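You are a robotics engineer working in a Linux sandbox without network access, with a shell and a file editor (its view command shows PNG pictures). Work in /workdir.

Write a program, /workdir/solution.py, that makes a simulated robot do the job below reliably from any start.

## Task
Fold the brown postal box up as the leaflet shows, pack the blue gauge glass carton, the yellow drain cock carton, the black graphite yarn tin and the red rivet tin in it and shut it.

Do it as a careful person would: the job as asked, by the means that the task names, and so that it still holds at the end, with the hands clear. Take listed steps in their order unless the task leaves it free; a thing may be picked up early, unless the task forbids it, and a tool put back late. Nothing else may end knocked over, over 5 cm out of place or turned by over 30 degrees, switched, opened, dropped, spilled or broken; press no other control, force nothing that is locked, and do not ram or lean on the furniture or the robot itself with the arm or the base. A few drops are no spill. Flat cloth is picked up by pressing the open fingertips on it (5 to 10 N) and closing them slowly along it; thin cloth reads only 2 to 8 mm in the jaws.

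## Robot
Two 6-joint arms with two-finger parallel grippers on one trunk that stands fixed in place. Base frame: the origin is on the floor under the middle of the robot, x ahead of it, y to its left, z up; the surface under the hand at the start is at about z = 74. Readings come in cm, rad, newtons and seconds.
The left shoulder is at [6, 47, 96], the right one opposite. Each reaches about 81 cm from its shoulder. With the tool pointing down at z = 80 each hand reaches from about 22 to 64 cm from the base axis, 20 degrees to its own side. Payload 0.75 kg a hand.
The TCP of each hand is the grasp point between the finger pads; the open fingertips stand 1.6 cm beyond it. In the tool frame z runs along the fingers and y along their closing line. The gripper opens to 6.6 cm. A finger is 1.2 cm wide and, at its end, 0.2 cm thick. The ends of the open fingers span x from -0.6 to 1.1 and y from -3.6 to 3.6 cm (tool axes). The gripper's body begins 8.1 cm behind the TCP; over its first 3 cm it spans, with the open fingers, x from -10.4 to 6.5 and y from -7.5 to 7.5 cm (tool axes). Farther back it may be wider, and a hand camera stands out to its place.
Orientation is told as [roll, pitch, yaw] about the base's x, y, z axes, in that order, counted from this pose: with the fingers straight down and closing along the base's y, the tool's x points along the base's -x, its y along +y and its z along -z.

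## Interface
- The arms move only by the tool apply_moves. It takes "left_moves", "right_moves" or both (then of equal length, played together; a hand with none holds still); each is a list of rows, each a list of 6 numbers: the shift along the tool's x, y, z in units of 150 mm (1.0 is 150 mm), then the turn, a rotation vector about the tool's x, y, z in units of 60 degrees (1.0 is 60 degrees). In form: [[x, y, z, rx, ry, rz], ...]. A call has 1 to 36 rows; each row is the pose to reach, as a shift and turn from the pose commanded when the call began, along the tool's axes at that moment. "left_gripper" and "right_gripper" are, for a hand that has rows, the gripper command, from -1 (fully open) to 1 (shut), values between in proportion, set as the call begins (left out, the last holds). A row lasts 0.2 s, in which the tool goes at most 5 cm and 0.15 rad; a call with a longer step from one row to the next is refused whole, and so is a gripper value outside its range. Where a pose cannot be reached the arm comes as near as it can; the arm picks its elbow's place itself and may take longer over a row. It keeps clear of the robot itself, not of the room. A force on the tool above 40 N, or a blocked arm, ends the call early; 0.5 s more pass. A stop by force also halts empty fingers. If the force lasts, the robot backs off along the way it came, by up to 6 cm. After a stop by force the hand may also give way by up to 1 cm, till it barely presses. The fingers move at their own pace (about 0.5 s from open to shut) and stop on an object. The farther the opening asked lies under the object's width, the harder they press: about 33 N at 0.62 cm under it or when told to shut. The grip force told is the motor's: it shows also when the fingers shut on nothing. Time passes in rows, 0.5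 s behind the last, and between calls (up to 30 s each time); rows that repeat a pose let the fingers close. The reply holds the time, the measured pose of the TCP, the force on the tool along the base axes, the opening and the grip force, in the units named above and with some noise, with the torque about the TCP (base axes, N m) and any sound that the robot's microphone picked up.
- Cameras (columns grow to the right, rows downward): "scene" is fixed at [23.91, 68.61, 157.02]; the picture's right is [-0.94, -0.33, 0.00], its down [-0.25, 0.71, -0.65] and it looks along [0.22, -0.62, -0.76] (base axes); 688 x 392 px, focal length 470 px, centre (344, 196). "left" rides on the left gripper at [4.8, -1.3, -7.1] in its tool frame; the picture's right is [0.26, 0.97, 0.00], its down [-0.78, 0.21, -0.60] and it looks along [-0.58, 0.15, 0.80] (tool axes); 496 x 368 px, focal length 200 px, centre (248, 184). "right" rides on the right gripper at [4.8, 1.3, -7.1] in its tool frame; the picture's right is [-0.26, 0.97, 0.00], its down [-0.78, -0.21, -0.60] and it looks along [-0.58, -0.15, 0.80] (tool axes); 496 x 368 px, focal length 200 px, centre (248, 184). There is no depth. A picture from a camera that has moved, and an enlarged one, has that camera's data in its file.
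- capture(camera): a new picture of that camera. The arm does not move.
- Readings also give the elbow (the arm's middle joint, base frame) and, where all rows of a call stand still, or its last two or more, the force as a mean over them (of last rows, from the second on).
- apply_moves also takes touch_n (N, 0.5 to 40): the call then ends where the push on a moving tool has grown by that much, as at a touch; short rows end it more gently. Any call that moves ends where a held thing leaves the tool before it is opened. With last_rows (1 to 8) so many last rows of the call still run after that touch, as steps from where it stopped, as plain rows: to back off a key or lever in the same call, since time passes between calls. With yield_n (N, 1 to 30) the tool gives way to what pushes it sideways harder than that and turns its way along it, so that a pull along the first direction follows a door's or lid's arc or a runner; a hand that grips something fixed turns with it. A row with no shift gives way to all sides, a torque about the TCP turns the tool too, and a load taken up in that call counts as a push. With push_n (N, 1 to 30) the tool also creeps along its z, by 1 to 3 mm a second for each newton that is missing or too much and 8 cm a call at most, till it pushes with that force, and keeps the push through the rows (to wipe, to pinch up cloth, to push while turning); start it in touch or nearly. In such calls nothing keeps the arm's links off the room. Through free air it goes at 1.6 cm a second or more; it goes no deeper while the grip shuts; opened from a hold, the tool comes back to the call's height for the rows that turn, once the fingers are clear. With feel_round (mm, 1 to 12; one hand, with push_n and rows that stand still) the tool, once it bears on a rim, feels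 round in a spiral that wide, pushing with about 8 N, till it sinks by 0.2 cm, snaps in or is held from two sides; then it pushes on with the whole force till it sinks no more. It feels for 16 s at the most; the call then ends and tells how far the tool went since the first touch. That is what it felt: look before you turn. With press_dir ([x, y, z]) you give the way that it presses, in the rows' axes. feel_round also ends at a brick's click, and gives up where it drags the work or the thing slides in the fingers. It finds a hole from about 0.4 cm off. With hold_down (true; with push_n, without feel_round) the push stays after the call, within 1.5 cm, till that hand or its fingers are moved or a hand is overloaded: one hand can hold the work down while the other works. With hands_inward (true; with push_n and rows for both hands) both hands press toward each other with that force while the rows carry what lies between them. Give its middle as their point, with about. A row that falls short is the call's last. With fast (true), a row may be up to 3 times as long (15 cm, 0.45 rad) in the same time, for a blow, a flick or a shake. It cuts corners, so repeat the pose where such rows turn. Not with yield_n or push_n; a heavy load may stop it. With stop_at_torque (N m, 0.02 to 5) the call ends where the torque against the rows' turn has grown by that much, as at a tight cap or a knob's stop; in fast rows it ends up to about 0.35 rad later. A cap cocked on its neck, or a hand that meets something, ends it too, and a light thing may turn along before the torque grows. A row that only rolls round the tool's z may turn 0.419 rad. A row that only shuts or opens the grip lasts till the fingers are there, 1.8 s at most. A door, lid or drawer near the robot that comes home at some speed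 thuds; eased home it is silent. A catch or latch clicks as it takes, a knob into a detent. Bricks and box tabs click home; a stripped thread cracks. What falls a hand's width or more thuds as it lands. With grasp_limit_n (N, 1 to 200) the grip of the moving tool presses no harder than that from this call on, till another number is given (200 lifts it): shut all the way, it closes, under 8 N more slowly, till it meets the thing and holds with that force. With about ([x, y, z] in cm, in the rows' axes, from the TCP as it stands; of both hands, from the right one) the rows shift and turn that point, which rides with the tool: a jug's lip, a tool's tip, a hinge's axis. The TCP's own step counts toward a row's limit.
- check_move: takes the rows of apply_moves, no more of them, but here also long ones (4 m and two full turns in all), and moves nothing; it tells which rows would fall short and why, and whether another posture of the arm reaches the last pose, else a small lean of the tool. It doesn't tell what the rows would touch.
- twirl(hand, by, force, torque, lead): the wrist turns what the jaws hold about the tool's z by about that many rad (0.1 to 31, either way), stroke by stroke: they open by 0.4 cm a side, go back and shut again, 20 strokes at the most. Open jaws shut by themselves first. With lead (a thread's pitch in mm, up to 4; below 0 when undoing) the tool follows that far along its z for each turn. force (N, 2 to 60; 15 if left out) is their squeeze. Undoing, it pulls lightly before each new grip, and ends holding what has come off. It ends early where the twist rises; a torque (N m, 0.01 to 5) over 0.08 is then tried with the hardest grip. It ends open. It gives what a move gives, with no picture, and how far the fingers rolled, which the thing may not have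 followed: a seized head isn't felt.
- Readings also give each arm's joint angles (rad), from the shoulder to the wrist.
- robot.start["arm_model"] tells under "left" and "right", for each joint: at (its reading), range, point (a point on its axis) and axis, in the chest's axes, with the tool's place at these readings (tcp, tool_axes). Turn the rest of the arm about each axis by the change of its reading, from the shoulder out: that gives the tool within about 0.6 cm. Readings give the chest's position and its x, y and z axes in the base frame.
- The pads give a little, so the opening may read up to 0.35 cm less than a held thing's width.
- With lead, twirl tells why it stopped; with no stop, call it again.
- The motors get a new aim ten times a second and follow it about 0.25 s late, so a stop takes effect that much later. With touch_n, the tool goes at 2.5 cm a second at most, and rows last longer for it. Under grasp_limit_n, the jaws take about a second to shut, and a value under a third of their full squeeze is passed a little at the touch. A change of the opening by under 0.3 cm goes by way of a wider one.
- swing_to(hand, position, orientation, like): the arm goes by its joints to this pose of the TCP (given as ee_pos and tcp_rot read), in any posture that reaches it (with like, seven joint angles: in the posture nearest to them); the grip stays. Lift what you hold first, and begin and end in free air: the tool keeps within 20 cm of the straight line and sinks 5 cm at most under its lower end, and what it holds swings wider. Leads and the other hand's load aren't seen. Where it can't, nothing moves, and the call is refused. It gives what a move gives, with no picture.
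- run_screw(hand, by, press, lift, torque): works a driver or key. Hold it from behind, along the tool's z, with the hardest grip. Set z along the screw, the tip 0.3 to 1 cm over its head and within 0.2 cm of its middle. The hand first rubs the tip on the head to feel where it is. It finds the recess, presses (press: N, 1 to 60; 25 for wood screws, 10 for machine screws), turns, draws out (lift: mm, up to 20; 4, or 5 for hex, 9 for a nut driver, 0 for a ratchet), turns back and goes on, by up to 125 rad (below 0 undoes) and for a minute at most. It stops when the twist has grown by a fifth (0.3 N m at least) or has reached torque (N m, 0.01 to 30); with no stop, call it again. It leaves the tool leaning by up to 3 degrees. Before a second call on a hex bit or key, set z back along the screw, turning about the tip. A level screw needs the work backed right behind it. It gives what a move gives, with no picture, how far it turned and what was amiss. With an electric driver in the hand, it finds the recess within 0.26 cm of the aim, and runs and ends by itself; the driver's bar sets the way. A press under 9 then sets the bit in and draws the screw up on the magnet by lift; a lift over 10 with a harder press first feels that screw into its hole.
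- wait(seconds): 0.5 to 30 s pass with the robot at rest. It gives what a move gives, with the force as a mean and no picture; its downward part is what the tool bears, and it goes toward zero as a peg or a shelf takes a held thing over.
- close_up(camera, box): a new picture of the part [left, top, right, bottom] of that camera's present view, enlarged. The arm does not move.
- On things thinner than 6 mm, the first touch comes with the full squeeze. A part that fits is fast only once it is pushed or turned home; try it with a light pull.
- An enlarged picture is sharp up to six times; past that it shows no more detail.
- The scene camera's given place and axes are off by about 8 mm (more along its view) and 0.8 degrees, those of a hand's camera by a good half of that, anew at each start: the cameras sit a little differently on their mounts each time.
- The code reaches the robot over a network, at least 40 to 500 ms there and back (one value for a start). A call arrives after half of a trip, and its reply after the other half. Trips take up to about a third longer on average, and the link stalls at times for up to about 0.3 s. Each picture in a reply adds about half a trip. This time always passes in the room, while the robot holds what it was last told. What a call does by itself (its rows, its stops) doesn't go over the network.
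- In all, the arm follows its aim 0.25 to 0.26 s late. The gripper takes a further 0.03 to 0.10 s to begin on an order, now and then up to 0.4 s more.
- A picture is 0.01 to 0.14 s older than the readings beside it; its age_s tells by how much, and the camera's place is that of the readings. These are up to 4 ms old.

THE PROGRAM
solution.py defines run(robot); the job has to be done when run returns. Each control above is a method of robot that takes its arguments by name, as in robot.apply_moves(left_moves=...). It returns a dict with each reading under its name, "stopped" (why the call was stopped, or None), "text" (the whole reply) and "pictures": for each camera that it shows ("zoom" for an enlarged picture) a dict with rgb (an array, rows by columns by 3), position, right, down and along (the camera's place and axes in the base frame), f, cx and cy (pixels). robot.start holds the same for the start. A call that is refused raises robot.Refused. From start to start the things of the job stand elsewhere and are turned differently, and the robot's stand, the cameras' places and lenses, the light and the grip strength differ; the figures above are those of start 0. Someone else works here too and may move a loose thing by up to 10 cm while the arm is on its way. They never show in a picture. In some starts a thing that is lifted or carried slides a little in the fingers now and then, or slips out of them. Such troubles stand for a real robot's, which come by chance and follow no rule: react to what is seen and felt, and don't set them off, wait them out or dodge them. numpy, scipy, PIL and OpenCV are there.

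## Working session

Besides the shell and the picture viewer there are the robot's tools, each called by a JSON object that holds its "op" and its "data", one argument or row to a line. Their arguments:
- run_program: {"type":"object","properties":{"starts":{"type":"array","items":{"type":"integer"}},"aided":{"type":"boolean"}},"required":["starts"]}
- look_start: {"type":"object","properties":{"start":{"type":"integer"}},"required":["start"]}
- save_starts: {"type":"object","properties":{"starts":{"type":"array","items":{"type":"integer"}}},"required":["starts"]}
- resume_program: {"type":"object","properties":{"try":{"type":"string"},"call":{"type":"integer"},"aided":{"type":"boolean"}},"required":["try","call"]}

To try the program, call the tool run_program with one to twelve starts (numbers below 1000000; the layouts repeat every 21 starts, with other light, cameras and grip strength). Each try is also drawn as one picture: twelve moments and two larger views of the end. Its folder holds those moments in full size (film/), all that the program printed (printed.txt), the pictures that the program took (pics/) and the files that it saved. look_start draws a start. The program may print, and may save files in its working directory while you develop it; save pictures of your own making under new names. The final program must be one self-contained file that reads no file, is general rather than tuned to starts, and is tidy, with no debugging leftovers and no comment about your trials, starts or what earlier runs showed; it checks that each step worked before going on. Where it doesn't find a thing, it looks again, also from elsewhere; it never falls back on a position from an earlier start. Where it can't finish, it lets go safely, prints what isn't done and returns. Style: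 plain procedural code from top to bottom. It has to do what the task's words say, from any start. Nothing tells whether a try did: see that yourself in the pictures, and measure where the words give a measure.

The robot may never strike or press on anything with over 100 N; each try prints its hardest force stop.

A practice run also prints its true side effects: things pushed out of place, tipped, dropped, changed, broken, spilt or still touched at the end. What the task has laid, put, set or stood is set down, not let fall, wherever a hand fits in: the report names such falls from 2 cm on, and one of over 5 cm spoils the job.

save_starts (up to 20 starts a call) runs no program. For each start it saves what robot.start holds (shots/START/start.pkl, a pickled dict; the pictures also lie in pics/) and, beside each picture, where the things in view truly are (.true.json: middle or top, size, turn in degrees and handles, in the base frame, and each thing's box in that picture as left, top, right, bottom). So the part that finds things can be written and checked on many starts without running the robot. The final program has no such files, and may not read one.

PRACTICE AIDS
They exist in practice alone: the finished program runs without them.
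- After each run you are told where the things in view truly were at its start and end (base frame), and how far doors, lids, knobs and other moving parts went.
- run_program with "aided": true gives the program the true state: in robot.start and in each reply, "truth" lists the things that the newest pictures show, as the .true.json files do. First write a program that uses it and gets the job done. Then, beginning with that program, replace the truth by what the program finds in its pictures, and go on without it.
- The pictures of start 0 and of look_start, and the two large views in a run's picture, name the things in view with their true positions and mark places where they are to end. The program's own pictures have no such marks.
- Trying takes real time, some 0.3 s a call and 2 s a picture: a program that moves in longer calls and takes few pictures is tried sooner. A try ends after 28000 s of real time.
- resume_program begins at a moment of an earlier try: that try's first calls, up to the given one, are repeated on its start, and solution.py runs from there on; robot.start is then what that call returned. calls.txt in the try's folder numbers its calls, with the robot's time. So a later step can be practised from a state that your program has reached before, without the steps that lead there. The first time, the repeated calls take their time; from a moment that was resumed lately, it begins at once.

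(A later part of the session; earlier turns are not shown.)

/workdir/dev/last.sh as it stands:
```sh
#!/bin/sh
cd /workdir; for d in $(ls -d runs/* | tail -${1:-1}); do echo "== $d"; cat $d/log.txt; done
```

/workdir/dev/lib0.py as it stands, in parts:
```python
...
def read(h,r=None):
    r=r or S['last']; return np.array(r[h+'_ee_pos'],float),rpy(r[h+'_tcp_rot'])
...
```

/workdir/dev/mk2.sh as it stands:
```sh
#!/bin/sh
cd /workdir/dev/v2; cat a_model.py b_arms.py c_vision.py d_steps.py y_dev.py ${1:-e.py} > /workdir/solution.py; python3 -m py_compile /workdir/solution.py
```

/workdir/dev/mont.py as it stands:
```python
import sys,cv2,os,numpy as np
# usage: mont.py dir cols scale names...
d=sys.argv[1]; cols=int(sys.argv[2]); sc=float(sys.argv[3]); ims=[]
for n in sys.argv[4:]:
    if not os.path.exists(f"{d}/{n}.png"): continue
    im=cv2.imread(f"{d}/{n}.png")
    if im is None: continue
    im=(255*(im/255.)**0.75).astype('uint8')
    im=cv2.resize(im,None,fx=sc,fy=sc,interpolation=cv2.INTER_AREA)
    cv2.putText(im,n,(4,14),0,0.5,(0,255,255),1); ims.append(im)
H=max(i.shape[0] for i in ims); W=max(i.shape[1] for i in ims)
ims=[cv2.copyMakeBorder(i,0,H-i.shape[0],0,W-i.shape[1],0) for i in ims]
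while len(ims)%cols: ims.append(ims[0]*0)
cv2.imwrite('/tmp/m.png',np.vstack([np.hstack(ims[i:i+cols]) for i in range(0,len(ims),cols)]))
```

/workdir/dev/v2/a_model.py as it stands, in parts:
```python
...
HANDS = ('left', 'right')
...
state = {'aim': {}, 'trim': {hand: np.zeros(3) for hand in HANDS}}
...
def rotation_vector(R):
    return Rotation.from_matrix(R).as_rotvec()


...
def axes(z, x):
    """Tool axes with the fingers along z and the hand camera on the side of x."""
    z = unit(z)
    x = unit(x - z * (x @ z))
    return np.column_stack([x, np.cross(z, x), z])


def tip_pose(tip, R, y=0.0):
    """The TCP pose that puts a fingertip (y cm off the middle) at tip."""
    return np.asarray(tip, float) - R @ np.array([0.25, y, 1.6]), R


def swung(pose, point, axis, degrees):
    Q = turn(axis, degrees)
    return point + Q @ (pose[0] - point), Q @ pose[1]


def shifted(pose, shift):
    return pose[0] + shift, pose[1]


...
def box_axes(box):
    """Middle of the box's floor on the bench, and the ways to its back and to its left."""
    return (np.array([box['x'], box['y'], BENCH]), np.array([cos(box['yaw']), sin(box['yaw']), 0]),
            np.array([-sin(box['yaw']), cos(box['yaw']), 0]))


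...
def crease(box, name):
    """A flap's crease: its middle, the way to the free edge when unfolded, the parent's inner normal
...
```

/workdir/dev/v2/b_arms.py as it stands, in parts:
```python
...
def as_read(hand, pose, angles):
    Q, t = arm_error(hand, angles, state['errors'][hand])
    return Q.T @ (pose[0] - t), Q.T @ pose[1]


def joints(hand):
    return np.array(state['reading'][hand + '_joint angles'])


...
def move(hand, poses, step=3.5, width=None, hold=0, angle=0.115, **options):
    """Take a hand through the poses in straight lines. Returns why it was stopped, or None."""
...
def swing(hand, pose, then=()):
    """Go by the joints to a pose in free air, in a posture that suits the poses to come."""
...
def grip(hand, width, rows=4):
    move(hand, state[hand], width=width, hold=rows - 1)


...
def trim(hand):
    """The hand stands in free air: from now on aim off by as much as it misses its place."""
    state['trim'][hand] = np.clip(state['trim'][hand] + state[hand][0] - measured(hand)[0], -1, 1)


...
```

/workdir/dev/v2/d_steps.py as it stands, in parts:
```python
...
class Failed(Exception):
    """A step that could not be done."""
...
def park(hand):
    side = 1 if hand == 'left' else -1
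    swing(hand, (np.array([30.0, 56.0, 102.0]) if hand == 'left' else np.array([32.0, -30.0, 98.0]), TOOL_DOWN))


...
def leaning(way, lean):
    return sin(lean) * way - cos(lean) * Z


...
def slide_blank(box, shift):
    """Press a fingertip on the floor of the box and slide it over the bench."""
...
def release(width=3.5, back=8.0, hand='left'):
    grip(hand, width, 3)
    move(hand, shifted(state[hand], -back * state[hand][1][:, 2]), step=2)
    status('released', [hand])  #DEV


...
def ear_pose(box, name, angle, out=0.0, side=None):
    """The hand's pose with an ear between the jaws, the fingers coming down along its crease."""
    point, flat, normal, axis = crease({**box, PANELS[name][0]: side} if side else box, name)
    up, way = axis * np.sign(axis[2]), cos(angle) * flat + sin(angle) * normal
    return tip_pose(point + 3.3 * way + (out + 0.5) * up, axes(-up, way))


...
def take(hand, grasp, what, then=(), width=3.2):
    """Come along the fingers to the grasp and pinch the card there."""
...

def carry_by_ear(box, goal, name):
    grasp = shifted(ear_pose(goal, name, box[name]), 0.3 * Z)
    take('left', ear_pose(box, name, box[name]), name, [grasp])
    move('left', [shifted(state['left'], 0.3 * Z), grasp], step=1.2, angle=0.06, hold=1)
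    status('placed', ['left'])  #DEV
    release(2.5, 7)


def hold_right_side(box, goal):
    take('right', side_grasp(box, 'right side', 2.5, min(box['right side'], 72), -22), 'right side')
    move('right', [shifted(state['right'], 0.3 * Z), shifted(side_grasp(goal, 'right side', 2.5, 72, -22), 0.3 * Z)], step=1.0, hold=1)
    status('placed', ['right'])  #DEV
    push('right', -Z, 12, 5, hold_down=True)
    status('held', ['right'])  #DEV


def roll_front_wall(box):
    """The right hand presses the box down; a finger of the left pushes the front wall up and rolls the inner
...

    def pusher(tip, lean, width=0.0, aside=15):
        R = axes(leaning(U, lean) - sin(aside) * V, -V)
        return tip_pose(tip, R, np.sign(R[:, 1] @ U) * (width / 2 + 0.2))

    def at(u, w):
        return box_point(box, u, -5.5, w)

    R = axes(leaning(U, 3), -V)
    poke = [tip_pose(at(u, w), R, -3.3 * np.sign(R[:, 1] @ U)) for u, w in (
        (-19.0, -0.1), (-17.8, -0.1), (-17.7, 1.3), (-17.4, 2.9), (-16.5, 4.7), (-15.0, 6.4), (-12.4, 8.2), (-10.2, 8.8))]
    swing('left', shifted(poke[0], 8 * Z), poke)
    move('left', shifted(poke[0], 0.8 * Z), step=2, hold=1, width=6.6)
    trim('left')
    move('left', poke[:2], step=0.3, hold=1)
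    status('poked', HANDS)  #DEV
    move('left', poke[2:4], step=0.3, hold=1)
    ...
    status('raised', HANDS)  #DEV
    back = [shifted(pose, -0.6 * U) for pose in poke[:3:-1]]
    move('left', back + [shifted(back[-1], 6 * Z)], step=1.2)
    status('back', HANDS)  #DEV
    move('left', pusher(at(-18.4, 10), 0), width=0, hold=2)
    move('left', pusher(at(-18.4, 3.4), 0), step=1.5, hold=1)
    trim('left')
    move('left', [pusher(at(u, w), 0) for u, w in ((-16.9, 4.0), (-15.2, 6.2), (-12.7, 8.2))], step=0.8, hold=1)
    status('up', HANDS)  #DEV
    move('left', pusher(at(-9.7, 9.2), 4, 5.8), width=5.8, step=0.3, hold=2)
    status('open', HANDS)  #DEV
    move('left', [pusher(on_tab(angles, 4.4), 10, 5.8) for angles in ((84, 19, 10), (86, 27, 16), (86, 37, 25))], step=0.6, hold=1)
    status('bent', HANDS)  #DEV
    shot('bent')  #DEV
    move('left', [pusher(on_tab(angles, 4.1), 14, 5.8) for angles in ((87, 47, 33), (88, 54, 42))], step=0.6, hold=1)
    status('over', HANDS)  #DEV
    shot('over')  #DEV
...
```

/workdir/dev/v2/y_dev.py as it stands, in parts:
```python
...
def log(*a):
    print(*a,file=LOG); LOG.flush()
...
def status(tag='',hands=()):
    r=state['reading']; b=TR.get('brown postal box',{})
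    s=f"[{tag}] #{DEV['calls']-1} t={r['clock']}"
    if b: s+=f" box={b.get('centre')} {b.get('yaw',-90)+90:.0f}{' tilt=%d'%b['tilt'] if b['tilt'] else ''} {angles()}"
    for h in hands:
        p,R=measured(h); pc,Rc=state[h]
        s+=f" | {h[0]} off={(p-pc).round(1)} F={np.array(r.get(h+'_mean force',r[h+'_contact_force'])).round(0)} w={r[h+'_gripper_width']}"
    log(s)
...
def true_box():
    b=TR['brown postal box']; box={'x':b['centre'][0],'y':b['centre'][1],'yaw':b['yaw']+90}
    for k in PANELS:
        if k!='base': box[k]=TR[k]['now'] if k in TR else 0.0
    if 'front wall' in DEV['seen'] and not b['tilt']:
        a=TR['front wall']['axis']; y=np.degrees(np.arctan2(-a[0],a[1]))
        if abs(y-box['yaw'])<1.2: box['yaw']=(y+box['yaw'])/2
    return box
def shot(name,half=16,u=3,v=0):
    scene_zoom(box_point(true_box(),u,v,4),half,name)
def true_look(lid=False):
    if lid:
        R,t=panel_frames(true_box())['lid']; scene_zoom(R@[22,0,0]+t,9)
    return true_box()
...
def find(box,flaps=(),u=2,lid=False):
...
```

```bash
cd /workdir; sh dev/last.sh | cut -c1-230; python3 dev/mont.py $(ls -d runs/*|tail -1) 3 0.6 lifted bent over down squeezed c
```

```text
== runs/047_start10
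resumed 293.1 293.1
[around] #153 t=297.5 box=[38.2, 19.5, 74.2] -6 rs=73 rfe=78 lbe=73 rbe=76 | r off=[ 0.  -0.1 -0. ] F=[ -7. -14.   2.] w=3.21
[placed] #155 t=301.5 box=[41.4, 18.5, 74.3] 0 tilt=1 rs=71 rfe=78 lbe=73 rbe=76 | r off=[-0.1  0.  -0.1] F=[-12. -19.   4.] w=0.17
[held] #156 t=303.4 box=[41.8, 19.1, 74.1] 0 rs=71 rfe=78 lbe=73 rbe=76 | r off=[ 0.3  0.5 -0.3] F=[ -9. -15.  10.] w=0.17
  text ["left hand out of reach, approached as far as the arm can: row 4 (row 4: the arm would meet the robot's body; short by 0.6 cm and 0.0 rad)", 'stops so far: 1, the hardest at 40 N']
  !! short left [-1.08 -0.02  1.15] 0deg goal [27.21 13.85 75.67] #159
  text ["left hand out of reach, approached as far as the arm can: row 2 (row 2: the arm would meet the robot's body; short by 0.3 cm and 0.0 rad)", 'stops so far: 1, the hardest at 40 N']
[poked] #159 t=308.3 box=[41.8, 19.2, 74.1] 0 rs=71 lfe=79 rfe=78 rbe=76 | l off=[0. 0. 0.] F=[-2.  3.  5.] w=6.61 | r off=[ 0.3  0.5 -0.3] F=[ -7. -12.  14.] w=0.17
  text ['stops so far: 1, the hardest at 40 N']
[lifted] #160 t=311.5 box=[41.8, 19.2, 74.1] 0 rs=70 lfe=79 rfe=78 rbe=76 | l off=[-0.  -0.2  0.2] F=[-1.  0. -8.] w=6.61 | r off=[ 0.3  0.6 -0.3] F=[ -9. -15.  14.] w=0.17
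[raised] #162 t=315.5 box=[42.2, 19.2, 74.1] 0 rs=69 lfe=79 rfe=78 rbe=76 | l off=[-0.6 -0.4  0.5] F=[-12.  12.   4.] w=6.52 | r off=[ 0.7  0.5 -0.4] F=[ -6. -10.  14.] w=0.18
[back] #163 t=318.8 box=[42.2, 19.2, 74.1] 0 rs=70 lfe=79 rfe=78 rbe=76 | l off=[-0.2 -0.1  0.1] F=[ 1. -0. -7.] w=6.59 | r off=[ 0.7  0.5 -0.3] F=[ -6. -10.  14.] w=0.17
[up] #166 t=325.9 box=[42.2, 19.2, 74.1] 0 rs=70 lfe=79 rfe=78 rbe=76 | l off=[-0.   0.3  0.2] F=[-0.  0. -9.] w=0.0 | r off=[ 0.7  0.5 -0.4] F=[-5. -8. 14.] w=0.17
[open] #167 t=327.6 box=[42.2, 19.2, 74.1] 0 rs=70 lfe=79 rfe=78 rbe=76 | l off=[-0.   0.3  0.1] F=[ 7. -9. -5.] w=5.8 | r off=[ 0.7  0.5 -0.4] F=[ -8. -14.  15.] w=0.17
[bent] #168 t=330.9 box=[42.2, 19.2, 74.1] 0 rs=70 lfe=79 rfe=78 rbe=76 | l off=[-0.   0.1  0.2] F=[-7.  6.  3.] w=5.8 | r off=[ 0.7  0.5 -0.4] F=[-2. -1. 12.] w=0.17
[over] #170 t=333.4 box=[42.2, 19.2, 74.1] 0 ls=68 rs=70 lfe=79 rfe=78 rbe=76 | l off=[-0.1  0.3  0.3] F=[-2.  1.  5.] w=5.8 | r off=[ 0.7  0.6 -0.4] F=[-3. -4. 14.] w=0.17
[down 4.2] #172 t=335.2 box=[42.2, 19.3, 74.1] 0 ls=68 rs=70 lfe=79 rfe=78 rbe=76 | l off=[0.  0.1 0.3] F=[-6.  6.  2.] w=5.02 | r off=[ 0.7  0.6 -0.4] F=[-3. -5. 14.] w=0.17
[down 3.6] #173 t=336.4 box=[42.2, 19.3, 74.1] 0 ls=68 rs=70 lfe=79 rfe=78 rbe=76 | l off=[-0.1  0.1  0.2] F=[-6.  7.  2.] w=4.02 | r off=[ 0.7  0.6 -0.4] F=[-3. -5. 13.] w=0.17
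[down 2.2] #175 t=338.1 box=[42.2, 19.3, 74.1] 0 ls=68 rs=70 lfe=79 rfe=80 rbe=76 | l off=[0.  0.  0.3] F=[-8.  6.  4.] w=3.1 | r off=[ 0.7  0.6 -0.4] F=[-2. -5. 14.] w=0.17
[down 1.8] #176 t=339.5 box=[42.2, 19.3, 74.1] 0 ls=68 rs=70 lfe=79 rfe=83 rbe=76 | l off=[ 0.3 -0.1  0.3] F=[0. 0. 3.] w=2.11 | r off=[ 0.7  0.6 -0.4] F=[-2. -4. 14.] w=0.17
[squeezed] #177 t=341.2 box=[42.2, 19.3, 74.1] 0 ls=68 rs=70 lfe=79 rfe=89 rbe=76 | l off=[ 0.4 -0.   0.3] F=[ 8. -6.  0.] w=0.19 | r off=[ 0.7  0.6 -0.4] F=[-2. -4. 14.] w=0.17
[released] #180 t=344.9 box=[42.2, 19.3, 74.1] 0 rs=70 lfe=79 rfe=78 rbe=76 | l off=[0.  0.4 0.2] F=[ 4. -4. -7.] w=3.49
   seen 42.3 19.4 -0.0 ls=68 rs=70 lfe=79 rfe=78 lbe=73 rbe=76 75 | true 42.2 19.3 0.0 ls=68 rs=70 lfe=79 rfe=78 lbe=73 rbe=76
[end] #184 t=347.9 box=[42.2, 19.3, 74.1] 0 rs=70 rfe=78 lbe=73 rbe=76
```

View /tmp/m.png

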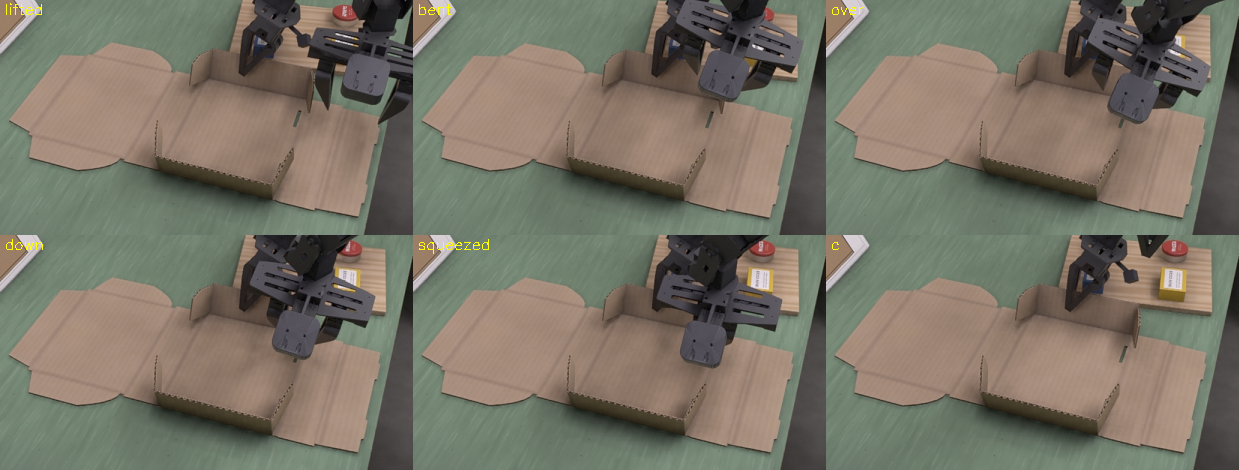

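```bash
cd /workdir/dev/v2; rm /tmp/m.png; python3 - <<'E'
s=open('d_steps.py').read()
i=s.index('def carry_by_ear'); j=s.index('def hold_right_side')
s=s[:i]+'''def tip_forward(box, goal, name, tilt):
    """Carry the box by an ear to its place and tip it forward there: the bench bends the front wall up."""
    V = box_axes(goal)[2]
    grasp = shifted(ear_pose(goal, name, 88, side=88), 0.3 * Z)
    path = [swung(grasp, crease(goal, 'front wall')[0] + 0.3 * Z, V, -a) for a in np.linspace(0, tilt, 7)]
    take('left', ear_pose(box, name, box[name]), name, path)
    move('left', [shifted(state['left'], 0.3 * Z), grasp], step=1.2, angle=0.06, hold=1)
    status('placed', ['left'])  #DEV
    move('left', path[1:4], step=2.5, hold=1)
    status('half', ['left'])  #DEV
    move('left', path[4:], step=2.5, hold=1)
    status('tipped', ['left'])  #DEV
    shot('tipped', 22)  #DEV
    move('left', path[-2::-1], step=2.5, hold=1)
    release(2.5, 7)


'''+s[j:]
i=s.index("    R = axes(leaning(U, 3), -V)"); j=s.index("    status('up', HANDS)")
s=s[:i]+'''    swing('left', pusher(at(-19.1, 9), 0), [pusher(at(-4, 4), 14)])
    move('left', pusher(at(-19.1, 1.5), 0), step=1.5, width=0, hold=1)
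    trim('left')
    move('left', [pusher(at(u, w), 0) for u, w in ((-18, 1.5), (-17.5, 2.6), (-16.6, 4.4), (-15.2, 6.2), (-12.7, 8.2))], step=0.6, hold=1)
'''+s[j:]
open('d_steps.py','w').write(s)
E
cat > e.py <<'E'
RESUME='/workdir/runs/042_start10'
def body():
    box=true_look()
    tip_forward(box,{**box,'x':45,'y':27,'yaw':0},'right front ear',46)
    box=true_look()
    status('set')
    if box['front wall']<9: return
    box=slide_blank(box,np.array([40.5-box['x'],20-box['y'],0]))
    box=find(true_box(),())
    goal={**box,'x':41.3,'y':18.6,'yaw':0}
    hold_right_side(box,goal)
    box=true_look()
    roll_front_wall(box)
    release(3.5, 9)
    box=find(true_box(),())
    shot('c'); status('end')
E
sh ../mk2.sh
```

```text
(no output)
```

{"op": "resume_program", "data": {
  "try": "runs/042_start10",
  "call": 140,
  "aided": true
}}

```text
start 10: the program crashed; ended at 318 s after 22 calls; force stops 0; side effects: none; picture: runs/048_start10/film.png
truly, at the start (base frame, cm): brown postal box middle [42.6, 28.2, 74.1], turned -63.0 degrees; blue gauge glass carton middle [43.2, -1.3, 76.0], turned -82.0 degrees; brown postal box inside top [42.8, 28.2, 74.3], turned -63.0 degrees; yellow drain cock carton middle [31.6, -2.5, 76.0], turned -82.0 degrees; black graphite yarn tin middle [44.5, -10.4, 75.9], turned -82.0 degrees; red rivet tin middle [32.9, -11.6, 75.9], turned -82.0 degrees; order board middle [37.6, -5.9, 74.5], turned -82.0 degrees; brown postal box front wall middle [33.6, 23.6, 74.1], turned to -0.0 degrees (shut 90.0, open 0.0); brown postal box wall top middle [31.2, 22.3, 74.1], turned to -0.0 degrees (shut 90.0, open 0.0); brown postal box inner wall middle [28.8, 21.1, 74.1], turned to -0.0 degrees (shut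 90.0, open 0.0); brown postal box right front ear middle [39.2, 12.3, 74.1], turned to -0.0 degrees (shut 90.0, open 0.0); brown postal box right side middle [48.3, 17.0, 74.1], turned to 0.0 degrees (shut 90.0, open 0.0); brown postal box left front ear middle [27.8, 34.7, 74.1], turned to -0.0 degrees (shut 90.0, open 0.0); brown postal box left side middle [36.9, 39.4, 74.1], turned to 0.0 degrees (shut 90.0, open 0.0); brown postal box back wall middle [51.6, 32.7, 74.1], turned to -0.0 degrees (shut 90.0, open 0.0); brown postal box right back ear middle [57.2, 21.5, 74.1], turned to 0.0 degrees (shut 90.0, open 0.0)
truly, at the end (base frame, cm): brown postal box middle [42.2, 22.9, 74.2], turned -82.0 degrees; blue gauge glass carton middle [43.2, -1.3, 76.0], turned -82.0 degrees; brown postal box inside top [42.4, 23.0, 74.3], turned -82.0 degrees; yellow drain cock carton middle [31.6, -2.5, 76.0], turned -82.0 degrees; black graphite yarn tin middle [44.5, -10.4, 75.9], turned -82.0 degrees; red rivet tin middle [32.9, -11.6, 75.9], turned -82.0 degrees; brown postal box right side middle [43.6, 12.2, 76.5], turned to 72.8 degrees (shut 90.0, open 0.0); brown postal box right back ear middle [51.2, 15.7, 77.2], turned to 76.4 degrees (shut 90.0, open 0.0); brown postal box right front ear middle [35.4, 13.8, 77.3], turned to 77.6 degrees (shut 90.0, open 0.0); brown postal box back wall middle [52.2, 24.3, 74.1], turned to -0.0 degrees (shut 90.0, open 0.0); brown postal box front wall middle [32.3, 21.6, 74.8], turned to 16.2 degrees (shut 90.0, open 0.0); order board middle [37.6, -5.9, 74.5], turned -82.0 degrees; brown postal box right lid wing middle [63.5, 14.2, 74.2], turned to 1.2 degrees (shut 90.0, open 0.0); brown postal box wall top middle [29.7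, 21.2, 75.6], turned to 1.1 degrees (shut 90.0, open 0.0); brown postal box left front ear middle [33.2, 30.2, 77.5], turned to 78.2 degrees (shut 90.0, open 0.0); brown postal box inner wall middle [27.2, 20.9, 76.4], turned to 1.2 degrees (shut 90.0, open 0.0)
truly, parts that move: brown postal box front wall turns from 90 (shut) to 0 (open) degrees: -0 at the start, -0 to 41 on the way, 16.2 at the end; brown postal box wall top turns from 90 (shut) to 0 (open) degrees: -0 at the start, -0 to 3.2 on the way, 1.1 at the end; brown postal box inner wall turns from 90 (shut) to 0 (open) degrees: -0 at the start, -0 to 1.5 on the way, 1.2 at the end; brown postal box right front ear turns from 90 (shut) to 0 (open) degrees: -0 at the start, -0 to 94.4 on the way, 77.6 at the end; brown postal box right side turns from 90 (shut) to 0 (open) degrees: 0 at the start, 0 to 91.9 on the way, 72.8 at the end; brown postal box left front ear turns from 90 (shut) to 0 (open) degrees: -0 at the start, -0 to 78.9 on the way, 78.2 at the end; brown postal box left side turns from 90 (shut) to 0 (open) degrees: 0 at the start, 0 to 67.7 on the way, 67.2 at the end; brown postal box back wall turns from 90 (shut) to 0 (open) degrees: -0 at the start, -1.3 to -0 on the way, -0 at the end
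Traceback (most recent call last):
  File "solution.py", line 951, in run
    try: body()
         ~~~~^^
  File "solution.py", line 972, in body
    hold_right_side(box,goal)
    ~~~~~~~~~~~~~~~^^^^^^^^^^
  File "solution.py", line 831, in hold_right_side
    take('right', side_grasp(box, 'right side', 2.5, min(box['right side'], 72), -22), 'right side')
    ~~~~^^^^^^^^^^^^^^^^^^^^^^^^^^^^^^^^^^^^^^^^^^^^^^^^^^^^^^^^^^^^^^^^^^^^^^^^^^^^^^^^^^^^^^^^^^^^
  File "solution.py", line 810, in take
    raise Failed(f'the {what} is not in the jaws')
<run_path>.Failed: the right side is not in the jaws
```

```bash
cd /workdir; sh dev/last.sh | cut -c1-230; python3 dev/mont.py $(ls -d runs/*|tail -1) 3 0.6 tipped bent over down squeezed c
```

```text
== runs/048_start10
resumed 277.5 277.5
[around] #144 t=281.9 box=[38.1, 30.5, 74.2] -1 ls=68 rs=74 lfe=79 rfe=78 lbe=79 rbe=77 | l off=[ 0. -0.  0.] F=[ 1. -2.  4.] w=3.17
[placed] #146 t=286.2 box=[43.7, 27.9, 74.3] 6 tilt=1 ls=68 rs=87 lfe=79 rfe=94 lbe=79 rbe=77 | l off=[-0.   0.1 -0. ] F=[-7.  6.  4.] w=0.2
[half] #147 t=288.4 box=[43.2, 27.6, 77.4] 6 tilt=22 ls=68 rs=90 lfe=79 rfe=93 lbe=79 rbe=77 fw=17 wt=3 iw=2 | l off=[ 0.1 -0.   0.1] F=[ 6. -8. -4.] w=0.21
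[tipped] #148 t=290.5 box=[41.7, 27.4, 79.8] 5 tilt=44 ls=68 rs=92 lfe=78 rfe=91 lbe=79 rbe=77 fw=41 wt=3 iw=2 | l off=[ 0.3 -0.2  0.1] F=[ 0. -1.  6.] w=0.18
[released] #152 t=297.3 box=[43.9, 27.8, 74.2] 5 ls=68 rs=73 lfe=78 rfe=78 lbe=79 rbe=77 fw=17 | l off=[-0.   0.1 -0.3] F=[ 1. -1. -7.] w=2.46
[set] #152 t=297.3 box=[43.9, 27.8, 74.2] 5 ls=68 rs=73 lfe=78 rfe=78 lbe=79 rbe=77 fw=17
   seen 42.3 23.0 7.5 ls=67 rs=73 lfe=78 rfe=78 lbe=79 rbe=76 fw=16 56 | true 42.2 22.9 7.7 ls=67 rs=73 lfe=78 rfe=78 lbe=79 rbe=76 fw=16
  !! no posture right [42.83  9.08 85.3 ]
  !! IK right [45.82 12.09 77.36] [ 1.01  1.23  0.    0.4  -0.16  1.06  0.95]
  !! short right [-1.3  -1.97  3.83] 1deg goal [45.82 12.09 77.36] #163
  text ['right hand out of reach, approached as far as the arm can: row 5 (row 5: joint 2 at its end (1 is at the shoulder); short by 1.1 cm and 0.0 rad)', 'stops so far: 1, the hardest at 40 N']
[around] #163 t=316.2 box=[42.2, 22.9, 74.2] 8 rs=73 lfe=78 rfe=78 rbe=76 fw=16 | r off=[0. 0. 0.] F=[-5. -6.  3.] w=3.18
  !! IK right [45.82 12.09 77.36] [ 0.99  1.25  0.    0.35 -0.16  1.05  0.95]
  !! short right [-0.01 -1.75  4.7 ] 3deg goal [45.82 12.09 77.36] #164
  text ['right hand out of reach, approached as far as the arm can: row 2 (row 2: joint 2 at its end (1 is at the shoulder); short by 1.6 cm and 0.0 rad)', 'stops so far: 1, the hardest at 40 N']
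```

View /tmp/m.png

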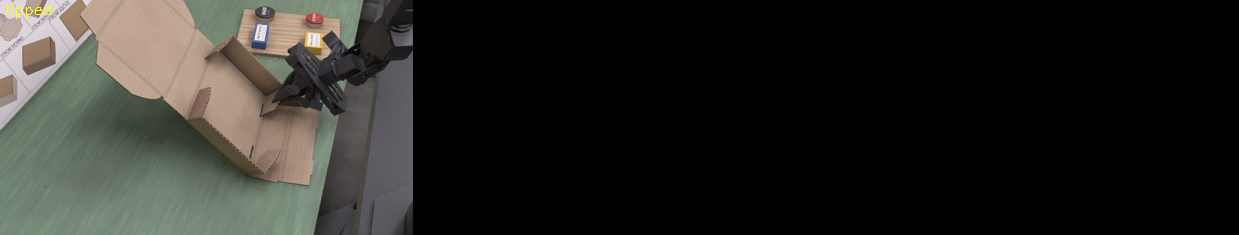

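```bash
cd /workdir/dev/v2; rm /tmp/m.png; grep -n "" /workdir/runs/048_start10/calls.txt | sed -n 141,152p
cat > e.py <<'E'
RESUME='/workdir/runs/048_start10'
def body():
    box=true_box()
    goal={**box,'x':40.5,'y':18.6,'yaw':0}
    move('left',shifted(ear_pose(goal,'right front ear',80,side=82),0.3*Z),step=1.2,angle=0.06,hold=1)
    status('carried',['left'])
    release(2.5,7)
    box=find(true_box(),())
    goal={**box,'x':41.3,'y':18.6,'yaw':0}
    hold_right_side(box,goal)
    box=true_look()
    roll_front_wall(box)
    release(3.5, 9)
    box=find(true_box(),())
    shot('c'); status('end')
E
sh ../mk2.sh
```

```text
141:141 279.3 s swing_to
142:142 281.9 s apply_moves
143:143 283.6 s apply_moves
144:144 286.2 s apply_moves
145:145 288.4 s apply_moves
146:146 290.5 s apply_moves
147:147 290.7 s close_up
148:148 294.2 s apply_moves
149:149 295.8 s apply_moves
150:150 297.3 s apply_moves
151:151 299.1 s swing_to
152:152 301.3 s apply_moves
```

{"op": "resume_program", "data": {
  "try": "runs/048_start10",
  "call": 148,
  "aided": true
}}

```text
start 10: the program ran to its end; ended at 347 s after 31 calls; force stops 1, the hardest at 40 N; side effects: post box right side is still touched; picture: runs/049_start10/film.png
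truly, at the start (base frame, cm): brown postal box middle [42.6, 28.2, 74.1], turned -63.0 degrees; blue gauge glass carton middle [43.2, -1.3, 76.0], turned -82.0 degrees; brown postal box inside top [42.8, 28.2, 74.3], turned -63.0 degrees; yellow drain cock carton middle [31.6, -2.5, 76.0], turned -82.0 degrees; black graphite yarn tin middle [44.5, -10.4, 75.9], turned -82.0 degrees; red rivet tin middle [32.9, -11.6, 75.9], turned -82.0 degrees; order board middle [37.6, -5.9, 74.5], turned -82.0 degrees; brown postal box front wall middle [33.6, 23.6, 74.1], turned to -0.0 degrees (shut 90.0, open 0.0); brown postal box wall top middle [31.2, 22.3, 74.1], turned to -0.0 degrees (shut 90.0, open 0.0); brown postal box inner wall middle [28.8, 21.1, 74.1], turned to -0.0 degrees (shut 90.0, open 0.0); brown postal box right front ear middle [39.2, 12.3, 74.1], turned to -0.0 degrees (shut 90.0, open 0.0); brown postal box right side middle [48.3, 17.0, 74.1], turned to 0.0 degrees (shut 90.0, open 0.0); brown postal box left front ear middle [27.8, 34.7, 74.1], turned to -0.0 degrees (shut 90.0, open 0.0); brown postal box left side middle [36.9, 39.4, 74.1], turned to 0.0 degrees (shut 90.0, open 0.0); brown postal box back wall middle [51.6, 32.7, 74.1], turned to -0.0 degrees (shut 90.0, open 0.0); brown postal box right back ear middle [57.2, 21.5, 74.1], turned to 0.0 degrees (shut 90.0, open 0.0)
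truly, at the end (base frame, cm): brown postal box middle [45.4, 17.8, 74.1], turned -94.0 degrees; blue gauge glass carton middle [43.2, -1.3, 76.0], turned -82.0 degrees; brown postal box inside top [45.6, 17.8, 74.3], turned -94.0 degrees; yellow drain cock carton middle [31.6, -2.5, 76.0], turned -82.0 degrees; black graphite yarn tin middle [44.5, -10.4, 75.9], turned -82.0 degrees; red rivet tin middle [32.9, -11.6, 75.9], turned -82.0 degrees; brown postal box right side middle [44.6, 6.8, 76.4], turned to 69.2 degrees (shut 90.0, open 0.0); brown postal box right back ear middle [52.7, 8.7, 77.3], turned to 76.4 degrees (shut 90.0, open 0.0); brown postal box right front ear middle [37.5, 10.1, 77.4], turned to 90.3 degrees (shut 90.0, open 0.0); brown postal box back wall middle [55.5, 17.0, 74.1], turned to 0.0 degrees (shut 90.0, open 0.0); order board middle [37.6, -5.9, 74.5], turned -82.0 degrees; brown postal box front wall middle [36.6, 18.4, 76.2], turned to 59.5 degrees (shut 90.0, open 0.0); brown postal box inner wall middle [33.9, 18.6, 81.0], turned to 1.4 degrees (shut 90.0, open 0.0); brown postal box wall top middle [35.2, 18.5, 78.6], turned to 1.4 degrees (shut 90.0, open 0.0); brown postal box right lid wing middle [64.5, 4.8, 74.2], turned to 1.2 degrees (shut 90.0, open 0.0); brown postal box lid middle [65.0, 16.3, 74.2], turned to -0.0 degrees (shut 90.0, open 0.0)
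truly, parts that move: brown postal box front wall turns from 90 (shut) to 0 (open) degrees: -0 at the start, -0 to 107.7 on the way, 59.5 at the end; brown postal box wall top turns from 90 (shut) to 0 (open) degrees: -0 at the start, -0 to 9.9 on the way, 1.4 at the end; brown postal box inner wall turns from 90 (shut) to 0 (open) degrees: -0 at the start, -0 to 8.1 on the way, 1.4 at the end; brown postal box right front ear turns from 90 (shut) to 0 (open) degrees: -0 at the start, -0 to 154.7 on the way, 90.3 at the end; brown postal box right side turns from 90 (shut) to 0 (open) degrees: 0 at the start, 0 to 91.9 on the way, 69.2 at the end; brown postal box left front ear turns from 90 (shut) to 0 (open) degrees: -0 at the start, -0 to 139.9 on the way, 85.3 at the end; brown postal box left side turns from 90 (shut) to 0 (open) degrees: 0 at the start, 0 to 67.7 on the way, 67.7 at the end; brown postal box back wall turns from 90 (shut) to 0 (open) degrees: -0 at the start, -1.3 to 0.2 on the way, 0 at the end
```

```bash
cd /workdir; sh dev/last.sh | cut -c1-230; python3 dev/mont.py $(ls -d runs/*|tail -1) 3 0.6 tipped bent over down squeezed c
```

```text
== runs/049_start10
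resumed 294.2 294.2
[carried] #151 t=296.9 box=[40.5, 18.9, 74.2] -1 ls=68 rs=82 lfe=78 rfe=79 rbe=77 fw=18 | l off=[-0.   0.2 -0.2] F=[-6. 10.  3.] w=0.16
[released] #153 t=300.1 box=[40.5, 18.9, 74.2] -1 ls=68 rs=74 lfe=78 rfe=78 rbe=77 fw=18 | l off=[ 0.1  0.2 -0.4] F=[ 0. -1. -6.] w=2.46
   seen 40.6 18.9 -1.2 ls=68 rs=74 lfe=78 rfe=78 lbe=79 rbe=77 fw=18 77 | true 40.5 18.9 -0.8 ls=68 rs=74 lfe=78 rfe=78 lbe=79 rbe=77 fw=18
[around] #158 t=308.3 box=[40.5, 18.9, 74.2] -1 rs=74 rfe=78 lbe=79 rbe=77 fw=18 | r off=[-0.1  0.2 -0.1] F=[-11. -19.   3.] w=3.18
[placed] #160 t=311.3 box=[41.4, 18.5, 74.3] 0 tilt=1 rs=71 rfe=78 lbe=79 rbe=77 fw=18 | r off=[ 0.  -0.  -0.1] F=[-11. -18.   2.] w=0.19
[held] #161 t=313.3 box=[41.8, 19.0, 74.1] 0 rs=71 rfe=78 lbe=79 rbe=77 fw=18 | r off=[ 0.4  0.5 -0.5] F=[-10. -15.  10.] w=0.19
  !! short left [-6.57 -0.04 -6.36] 0deg goal [28.9  14.14 83.69] #164
  text ["left hand out of reach, approached as far as the arm can: row 1 (row 1: the arm would meet the robot's body; short by 0.9 cm and 0.0 rad)", 'stops so far: 1, the hardest at 40 N']
[up] #164 t=318.2 box=[41.9, 19.2, 74.1] 0 rs=71 lfe=78 rfe=78 rbe=77 fw=18 | l off=[0. 0. 0.] F=[ 1. -1.  4.] w=0.0 | r off=[ 0.5  0.6 -0.5] F=[ -8. -12.  14.] w=0.19
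  text ['stops so far: 1, the hardest at 40 N']
[open] #165 t=326.0 box=[44.7, 18.1, 74.1] -4 rs=70 lfe=78 rfe=78 rbe=76 fw=55 wt=9 iw=8 | l off=[-0.2 -0.1 -0.4] F=[-2. -0. -8.] w=5.79 | r off=[ 2.6 -0.7 -0.5] F=[ -3. -10.  14.] w=0.2
[bent] #166 t=329.4 box=[44.7, 18.1, 74.1] -4 rs=70 lfe=100 rfe=102 rbe=76 fw=94 wt=6 iw=5 | l off=[-0.1 -0.4 -0.1] F=[-8.  6.  5.] w=5.78 | r off=[ 2.6 -0.6 -0.5] F=[-2. -9. 13.] w=0.2
[over] #168 t=331.9 box=[44.7, 18.1, 74.1] -4 rs=69 lfe=138 rfe=152 rbe=76 fw=106 wt=6 iw=2 | l off=[-0.2 -0.7  0.5] F=[-10.   8.  20.] w=5.74 | r off=[ 2.6 -0.7 -0.6] F=[-1. -9. 14.] w=0.2
  !! short left [ 0.22 -1.11  1.42] 3deg goal [35.35 14.14 79.09] #170
[down 4.2] #170 t=333.7 box=[44.7, 18.2, 74.1] -4 rs=67 lfe=140 rfe=155 rbe=76 fw=108 wt=10 iw=2 | l off=[ 0.2 -1.1  1.4] F=[-16.  13.  27.] w=5.0 | r off=[ 2.6 -0.7 -0.6] F=[-2. -8. 14.] w=0.2
  !! short left [ 0.49 -1.06  1.42] 4deg goal [35.26 14.14 78.85] #171
[down 3.6] #171 t=334.8 box=[44.7, 18.2, 74.1] -4 rs=68 lfe=138 rfe=155 rbe=76 fw=107 | l off=[ 0.5 -1.1  1.4] F=[-12.   9.  23.] w=3.94 | r off=[ 2.6 -0.7 -0.6] F=[-1. -6. 14.] w=0.2
  !! STOP left #173 stopped in row 3 (left hand): the force on the tool passed its limit at 40 N (the readings are from 
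  text ['stops so far: 2, the hardest at 40 N', 'stopped in row 3 (left hand): the force on the tool passed its limit at 40 N (the readings are from after the stop); the commanded pose is now the measured one']
  text ['stops so far: 2, the hardest at 40 N']
[squeezed] #174 t=338.5 box=[45.0, 18.0, 74.1] -4 rs=69 lfe=90 rfe=90 rbe=76 fw=90 wt=2 iw=2 | l off=[ 0.3 -0.5  0.6] F=[-1.  1.  9.] w=0.02 | r off=[ 2.8 -0.7 -0.6] F=[ 9. 12. -2.] w=0.16
[released] #177 t=343.2 box=[45.5, 17.8, 74.2] -4 rs=69 lfe=85 rfe=90 rbe=76 fw=82 wt=2 iw=2 | l off=[ 0.2 -0.1 -0. ] F=[ 8. -7. -5.] w=3.47
   seen 45.5 18.1 -4.8 ls=68 rs=69 lfe=85 rfe=90 lbe=79 rbe=76 fw=82 wt=2 iw=2 50 | true 45.4 17.8 -4.0 ls=68 rs=69 lfe=85 rfe=90 lbe=79 rbe=76 fw=60
[end] #181 t=346.3 box=[45.4, 17.8, 74.1] -4 rs=69 rfe=90 rbe=76 fw=60
```

View /tmp/m.png

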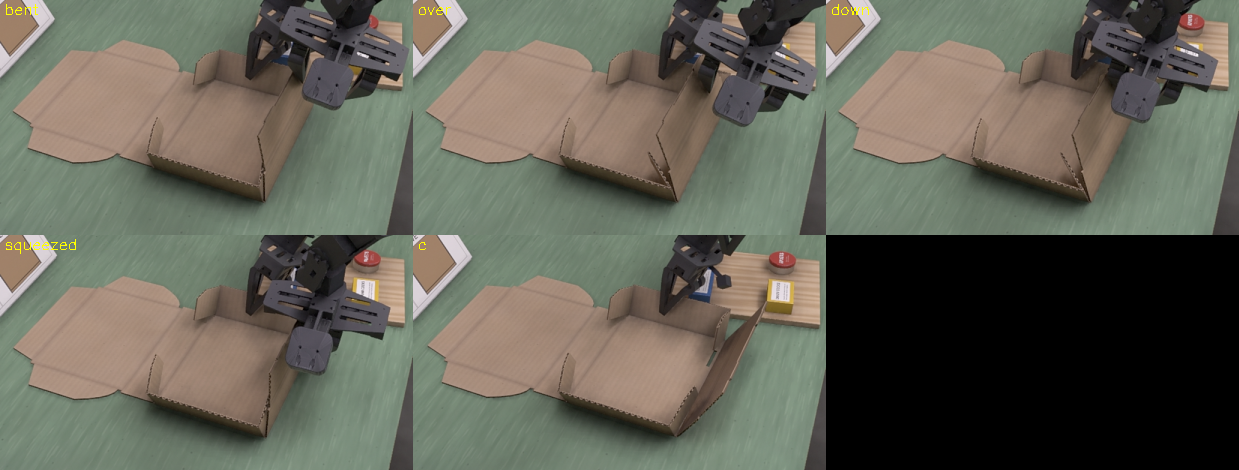

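```bash
cd /workdir/dev/v2; rm /tmp/m.png; cat > e_k.py <<'E'
RESUME=None
def ok(hand,pose):
    p0,R0=state['aim'][hand]['command']; p,R=pose
    up=(np.array([p[0],p[1],84.]),R)
    r=state['robot'].check_move(**{hand+'_moves':[np.r_[R0.T@(p-p0)/15,rotation_vector(R0.T@R)*3/np.pi].tolist() for p,R in (up,pose)]})
    DEV['txt']=r['text']
    return 'short' not in r['text']
def body():
    park('right'); park('left'); grip('left',0)
    for y,cam,lean,w in ((13,-Y,0,0),(20,-Y,0,0),(30,-Y,0,0),(13,-X,0,0),(13,-Y,-12,0),(13,-Y,0,6.6)):
        R=axes(leaning(X,lean),cam); out=[]
        swing('left',tip_pose([30,y,86],R)); grip('left',w)
        for x in (20,21.5,23,24.5,26,27.5):
            lo,hi=72,80
            for k in range(5):
                mid=(lo+hi)/2
                if ok('left',tip_pose([x,y,mid],R)): hi=mid
                else: lo=mid
            out.append(hi)
        log(y,cam,lean,w,out)
E
sh ../mk2.sh e_k.py
```

```text
(no output)
```

{"op": "run_program", "data": {
  "starts": [10],
  "aided": true
}}

```text
start 10: the program ran to its end; ended at 71 s after 195 calls; force stops 0; side effects: none; picture: runs/050_start10/film.png
truly, at the start (base frame, cm): brown postal box middle [42.6, 28.2, 74.1], turned -63.0 degrees; blue gauge glass carton middle [43.2, -1.3, 76.0], turned -82.0 degrees; brown postal box inside top [42.8, 28.2, 74.3], turned -63.0 degrees; yellow drain cock carton middle [31.6, -2.5, 76.0], turned -82.0 degrees; black graphite yarn tin middle [44.5, -10.4, 75.9], turned -82.0 degrees; red rivet tin middle [32.9, -11.6, 75.9], turned -82.0 degrees; order board middle [37.6, -5.9, 74.5], turned -82.0 degrees; brown postal box front wall middle [33.6, 23.6, 74.1], turned to -0.0 degrees (shut 90.0, open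 0.0); brown postal box wall top middle [31.2, 22.3, 74.1], turned to -0.0 degrees (shut 90.0, open 0.0); brown postal box inner wall middle [28.8, 21.1, 74.1], turned to -0.0 degrees (shut 90.0, open 0.0); brown postal box right front ear middle [39.2, 12.3, 74.1], turned to -0.0 degrees (shut 90.0, open 0.0); brown postal box right side middle [48.3, 17.0, 74.1], turned to 0.0 degrees (shut 90.0, open 0.0); brown postal box left front ear middle [27.8, 34.7, 74.1], turned to -0.0 degrees (shut 90.0, open 0.0); brown postal box left side middle [36.9, 39.4, 74.1], turned to 0.0 degrees (shut 90.0, open 0.0); brown postal box back wall middle [51.6, 32.7, 74.1], turned to -0.0 degrees (shut 90.0, open 0.0); brown postal box right back ear middle [57.2, 21.5, 74.1], turned to 0.0 degrees (shut 90.0, open 0.0)
truly, at the end (base frame, cm): brown postal box middle [42.6, 28.2, 74.1], turned -63.0 degrees; blue gauge glass carton middle [43.2, -1.3, 76.0], turned -82.0 degrees; brown postal box inside top [42.8, 28.2, 74.3], turned -63.0 degrees; yellow drain cock carton middle [31.6, -2.5, 76.0], turned -82.0 degrees; black graphite yarn tin middle [44.5, -10.4, 75.9], turned -82.0 degrees; red rivet tin middle [32.9, -11.6, 75.9], turned -82.0 degrees; brown postal box inner wall middle [28.8, 21.1, 74.1], turned to -0.0 degrees (shut 90.0, open 0.0); brown postal box wall top middle [31.2, 22.3, 74.1], turned to -0.0 degrees (shut 90.0, open 0.0); brown postal box right front ear middle [39.2, 12.3, 74.1], turned to -0.0 degrees (shut 90.0, open 0.0); brown postal box front wall middle [33.6, 23.6, 74.1], turned to -0.0 degrees (shut 90.0, open 0.0); brown postal box right side middle [48.3, 17.0, 74.1], turned to 0.0 degrees (shut 90.0, open 0.0); brown postal box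 left front ear middle [27.8, 34.7, 74.1], turned to -0.0 degrees (shut 90.0, open 0.0); order board middle [37.6, -5.9, 74.5], turned -82.0 degrees; brown postal box left side middle [36.9, 39.4, 74.1], turned to 0.0 degrees (shut 90.0, open 0.0); brown postal box right back ear middle [57.2, 21.5, 74.1], turned to 0.0 degrees (shut 90.0, open 0.0); brown postal box back wall middle [51.6, 32.7, 74.1], turned to -0.0 degrees (shut 90.0, open 0.0)
truly, parts that move: brown postal box front wall turns from 90 (shut) to 0 (open) degrees: -0 at the start, -0 to -0 on the way, -0 at the end; brown postal box wall top turns from 90 (shut) to 0 (open) degrees: -0 at the start, -0 to -0 on the way, -0 at the end; brown postal box inner wall turns from 90 (shut) to 0 (open) degrees: -0 at the start, -0 to -0 on the way, -0 at the end; brown postal box right front ear turns from 90 (shut) to 0 (open) degrees: -0 at the start, -0 to -0 on the way, -0 at the end; brown postal box right side turns from 90 (shut) to 0 (open) degrees: 0 at the start, 0 to 0 on the way, 0 at the end; brown postal box left front ear turns from 90 (shut) to 0 (open) degrees: -0 at the start, -0 to -0 on the way, -0 at the end; brown postal box left side turns from 90 (shut) to 0 (open) degrees: 0 at the start, 0 to 0 on the way, 0 at the end; brown postal box back wall turns from 90 (shut) to 0 (open) degrees: -0 at the start, -0 to -0 on the way, -0 at the end
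```

```bash
cd /workdir; sh dev/last.sh | cut -c1-230
```

```text
== runs/050_start10
13 [-0. -1. -0.] 0 0 [78.25, 74.75, 74.75, 74.75, 72.25, 72.25]
20 [-0. -1. -0.] 0 0 [78.25, 74.75, 74.75, 74.75, 72.25, 72.25]
30 [-0. -1. -0.] 0 0 [78.25, 74.75, 74.75, 74.75, 72.25, 72.25]
13 [-1. -0. -0.] 0 0 [77.5, 75.0, 74.75, 72.25, 72.25, 72.25]
13 [-0. -1. -0.] -12 0 [74.0, 73.5, 73.25, 72.25, 72.25, 72.25]
13 [-0. -1. -0.] 0 6.6 [80, 80, 79.5, 74.75, 72.25, 72.25]
```

```bash
cd /workdir/dev/v2; python3 - <<'E'
s=open('d_steps.py').read()
s=s.replace("pusher(at(-19.1, 9), 0)","pusher(at(-18.6, 9), -4)").replace("pusher(at(-19.1, 1.5), 0)","pusher(at(-18.6, 2.0), -4)")
s=s.replace("    move('left', [pusher(at(u, w), 0) for u, w in ((-18, 1.5), (-17.5, 2.6), (-16.6, 4.4), (-15.2, 6.2), (-12.7, 8.2))], step=0.6, hold=1)",
"    log(as_read('left', state['left'], joints('left')))\n    if move('left', [pusher(at(u, w), 0) for u, w in ((-17.9, 2.1), (-17.4, 3.2), (-16.5, 4.8), (-15.2, 6.4), (-12.7, 8.2))], step=0.6, hold=1): raise Failed('x')")
open('d_steps.py','w').write(s)
E
cat > e.py <<'E'
RESUME='/workdir/runs/048_start10'
def body():
    box=true_box()
    goal={**box,'x':40.5,'y':18.6,'yaw':0}
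    move('left',shifted(ear_pose(goal,'right front ear',80,side=82),0.3*Z),step=1.2,angle=0.06,hold=1)
    status('carried',['left'])
    release(2.5,7)
    box=find(true_box(),())
    goal={**box,'x':41.9,'y':18.6,'yaw':0}
    hold_right_side(box,goal)
    box=true_look()
    roll_front_wall(box)
    release(3.5, 9)
    box=find(true_box(),())
    shot('c'); status('end')
E
sh ../mk2.sh
```

```text
(no output)
```

{"op": "resume_program", "data": {
  "try": "runs/048_start10",
  "call": 148,
  "aided": true
}}

```text
start 10: the program ran to its end; ended at 343 s after 31 calls; force stops 2, the hardest at 42 N; side effects: post box right side is still touched; picture: runs/051_start10/film.png
truly, at the start (base frame, cm): brown postal box middle [42.6, 28.2, 74.1], turned -63.0 degrees; blue gauge glass carton middle [43.2, -1.3, 76.0], turned -82.0 degrees; brown postal box inside top [42.8, 28.2, 74.3], turned -63.0 degrees; yellow drain cock carton middle [31.6, -2.5, 76.0], turned -82.0 degrees; black graphite yarn tin middle [44.5, -10.4, 75.9], turned -82.0 degrees; red rivet tin middle [32.9, -11.6, 75.9], turned -82.0 degrees; order board middle [37.6, -5.9, 74.5], turned -82.0 degrees; brown postal box front wall middle [33.6, 23.6, 74.1], turned to -0.0 degrees (shut 90.0, open 0.0); brown postal box wall top middle [31.2, 22.3, 74.1], turned to -0.0 degrees (shut 90.0, open 0.0); brown postal box inner wall middle [28.8, 21.1, 74.1], turned to -0.0 degrees (shut 90.0, open 0.0); brown postal box right front ear middle [39.2, 12.3, 74.1], turned to -0.0 degrees (shut 90.0, open 0.0); brown postal box right side middle [48.3, 17.0, 74.1], turned to 0.0 degrees (shut 90.0, open 0.0); brown postal box left front ear middle [27.8, 34.7, 74.1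], turned to -0.0 degrees (shut 90.0, open 0.0); brown postal box left side middle [36.9, 39.4, 74.1], turned to 0.0 degrees (shut 90.0, open 0.0); brown postal box back wall middle [51.6, 32.7, 74.1], turned to -0.0 degrees (shut 90.0, open 0.0); brown postal box right back ear middle [57.2, 21.5, 74.1], turned to 0.0 degrees (shut 90.0, open 0.0)
truly, at the end (base frame, cm): brown postal box middle [43.7, 18.9, 74.1], turned -91.0 degrees; blue gauge glass carton middle [43.2, -1.3, 76.0], turned -82.0 degrees; brown postal box inside top [43.8, 18.9, 74.3], turned -91.0 degrees; yellow drain cock carton middle [31.6, -2.5, 76.0], turned -82.0 degrees; black graphite yarn tin middle [44.5, -10.4, 75.9], turned -82.0 degrees; red rivet tin middle [32.9, -11.6, 75.9], turned -82.0 degrees; brown postal box right side middle [43.5, 7.9, 76.4], turned to 69.7 degrees (shut 90.0, open 0.0); brown postal box right back ear middle [51.5, 10.3, 77.3], turned to 76.5 degrees (shut 90.0, open 0.0); brown postal box right front ear middle [36.1, 10.7, 77.4], turned to 87.9 degrees (shut 90.0, open 0.0); brown postal box back wall middle [53.7, 18.7, 74.1], turned to 0.0 degrees (shut 90.0, open 0.0); brown postal box front wall middle [34.8, 19.0, 76.2], turned to 59.2 degrees (shut 90.0, open 0.0); order board middle [37.6, -5.9, 74.5], turned -82.0 degrees; brown postal box inner wall middle [33.6, 19.0, 81.3], turned to 1.5 degrees (shut 90.0, open 0.0); brown postal box wall top middle [33.5, 19.0, 78.6], turned to 29.8 degrees (shut 90.0, open 0.0); brown postal box right lid wing middle [63.5, 7.1, 74.2], turned to 1.2 degrees (shut 90.0, open 0.0); brown postal box left back ear middle [51.6, 27.4, 77.4], turned to 78.8 degrees (shut 90.0, open 0.0)
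truly, parts that move: brown postal box front wall turns from 90 (shut) to 0 (open) degrees: -0 at the start, -0 to 104.8 on the way, 59.2 at the end; brown postal box wall top turns from 90 (shut) to 0 (open) degrees: -0 at the start, -0 to 55.8 on the way, 29.8 at the end; brown postal box inner wall turns from 90 (shut) to 0 (open) degrees: -0 at the start, -0 to 12.4 on the way, 1.5 at the end; brown postal box right front ear turns from 90 (shut) to 0 (open) degrees: -0 at the start, -0 to 149.8 on the way, 87.9 at the end; brown postal box right side turns from 90 (shut) to 0 (open) degrees: 0 at the start, 0 to 86.8 on the way, 69.7 at the end; brown postal box left front ear turns from 90 (shut) to 0 (open) degrees: -0 at the start, -0 to 149.8 on the way, 87.4 at the end; brown postal box left side turns from 90 (shut) to 0 (open) degrees: 0 at the start, 0 to 70.2 on the way, 69.6 at the end; brown postal box back wall turns from 90 (shut) to 0 (open) degrees: -0 at the start, -0.3 to 0.1 on the way, 0 at the end
```

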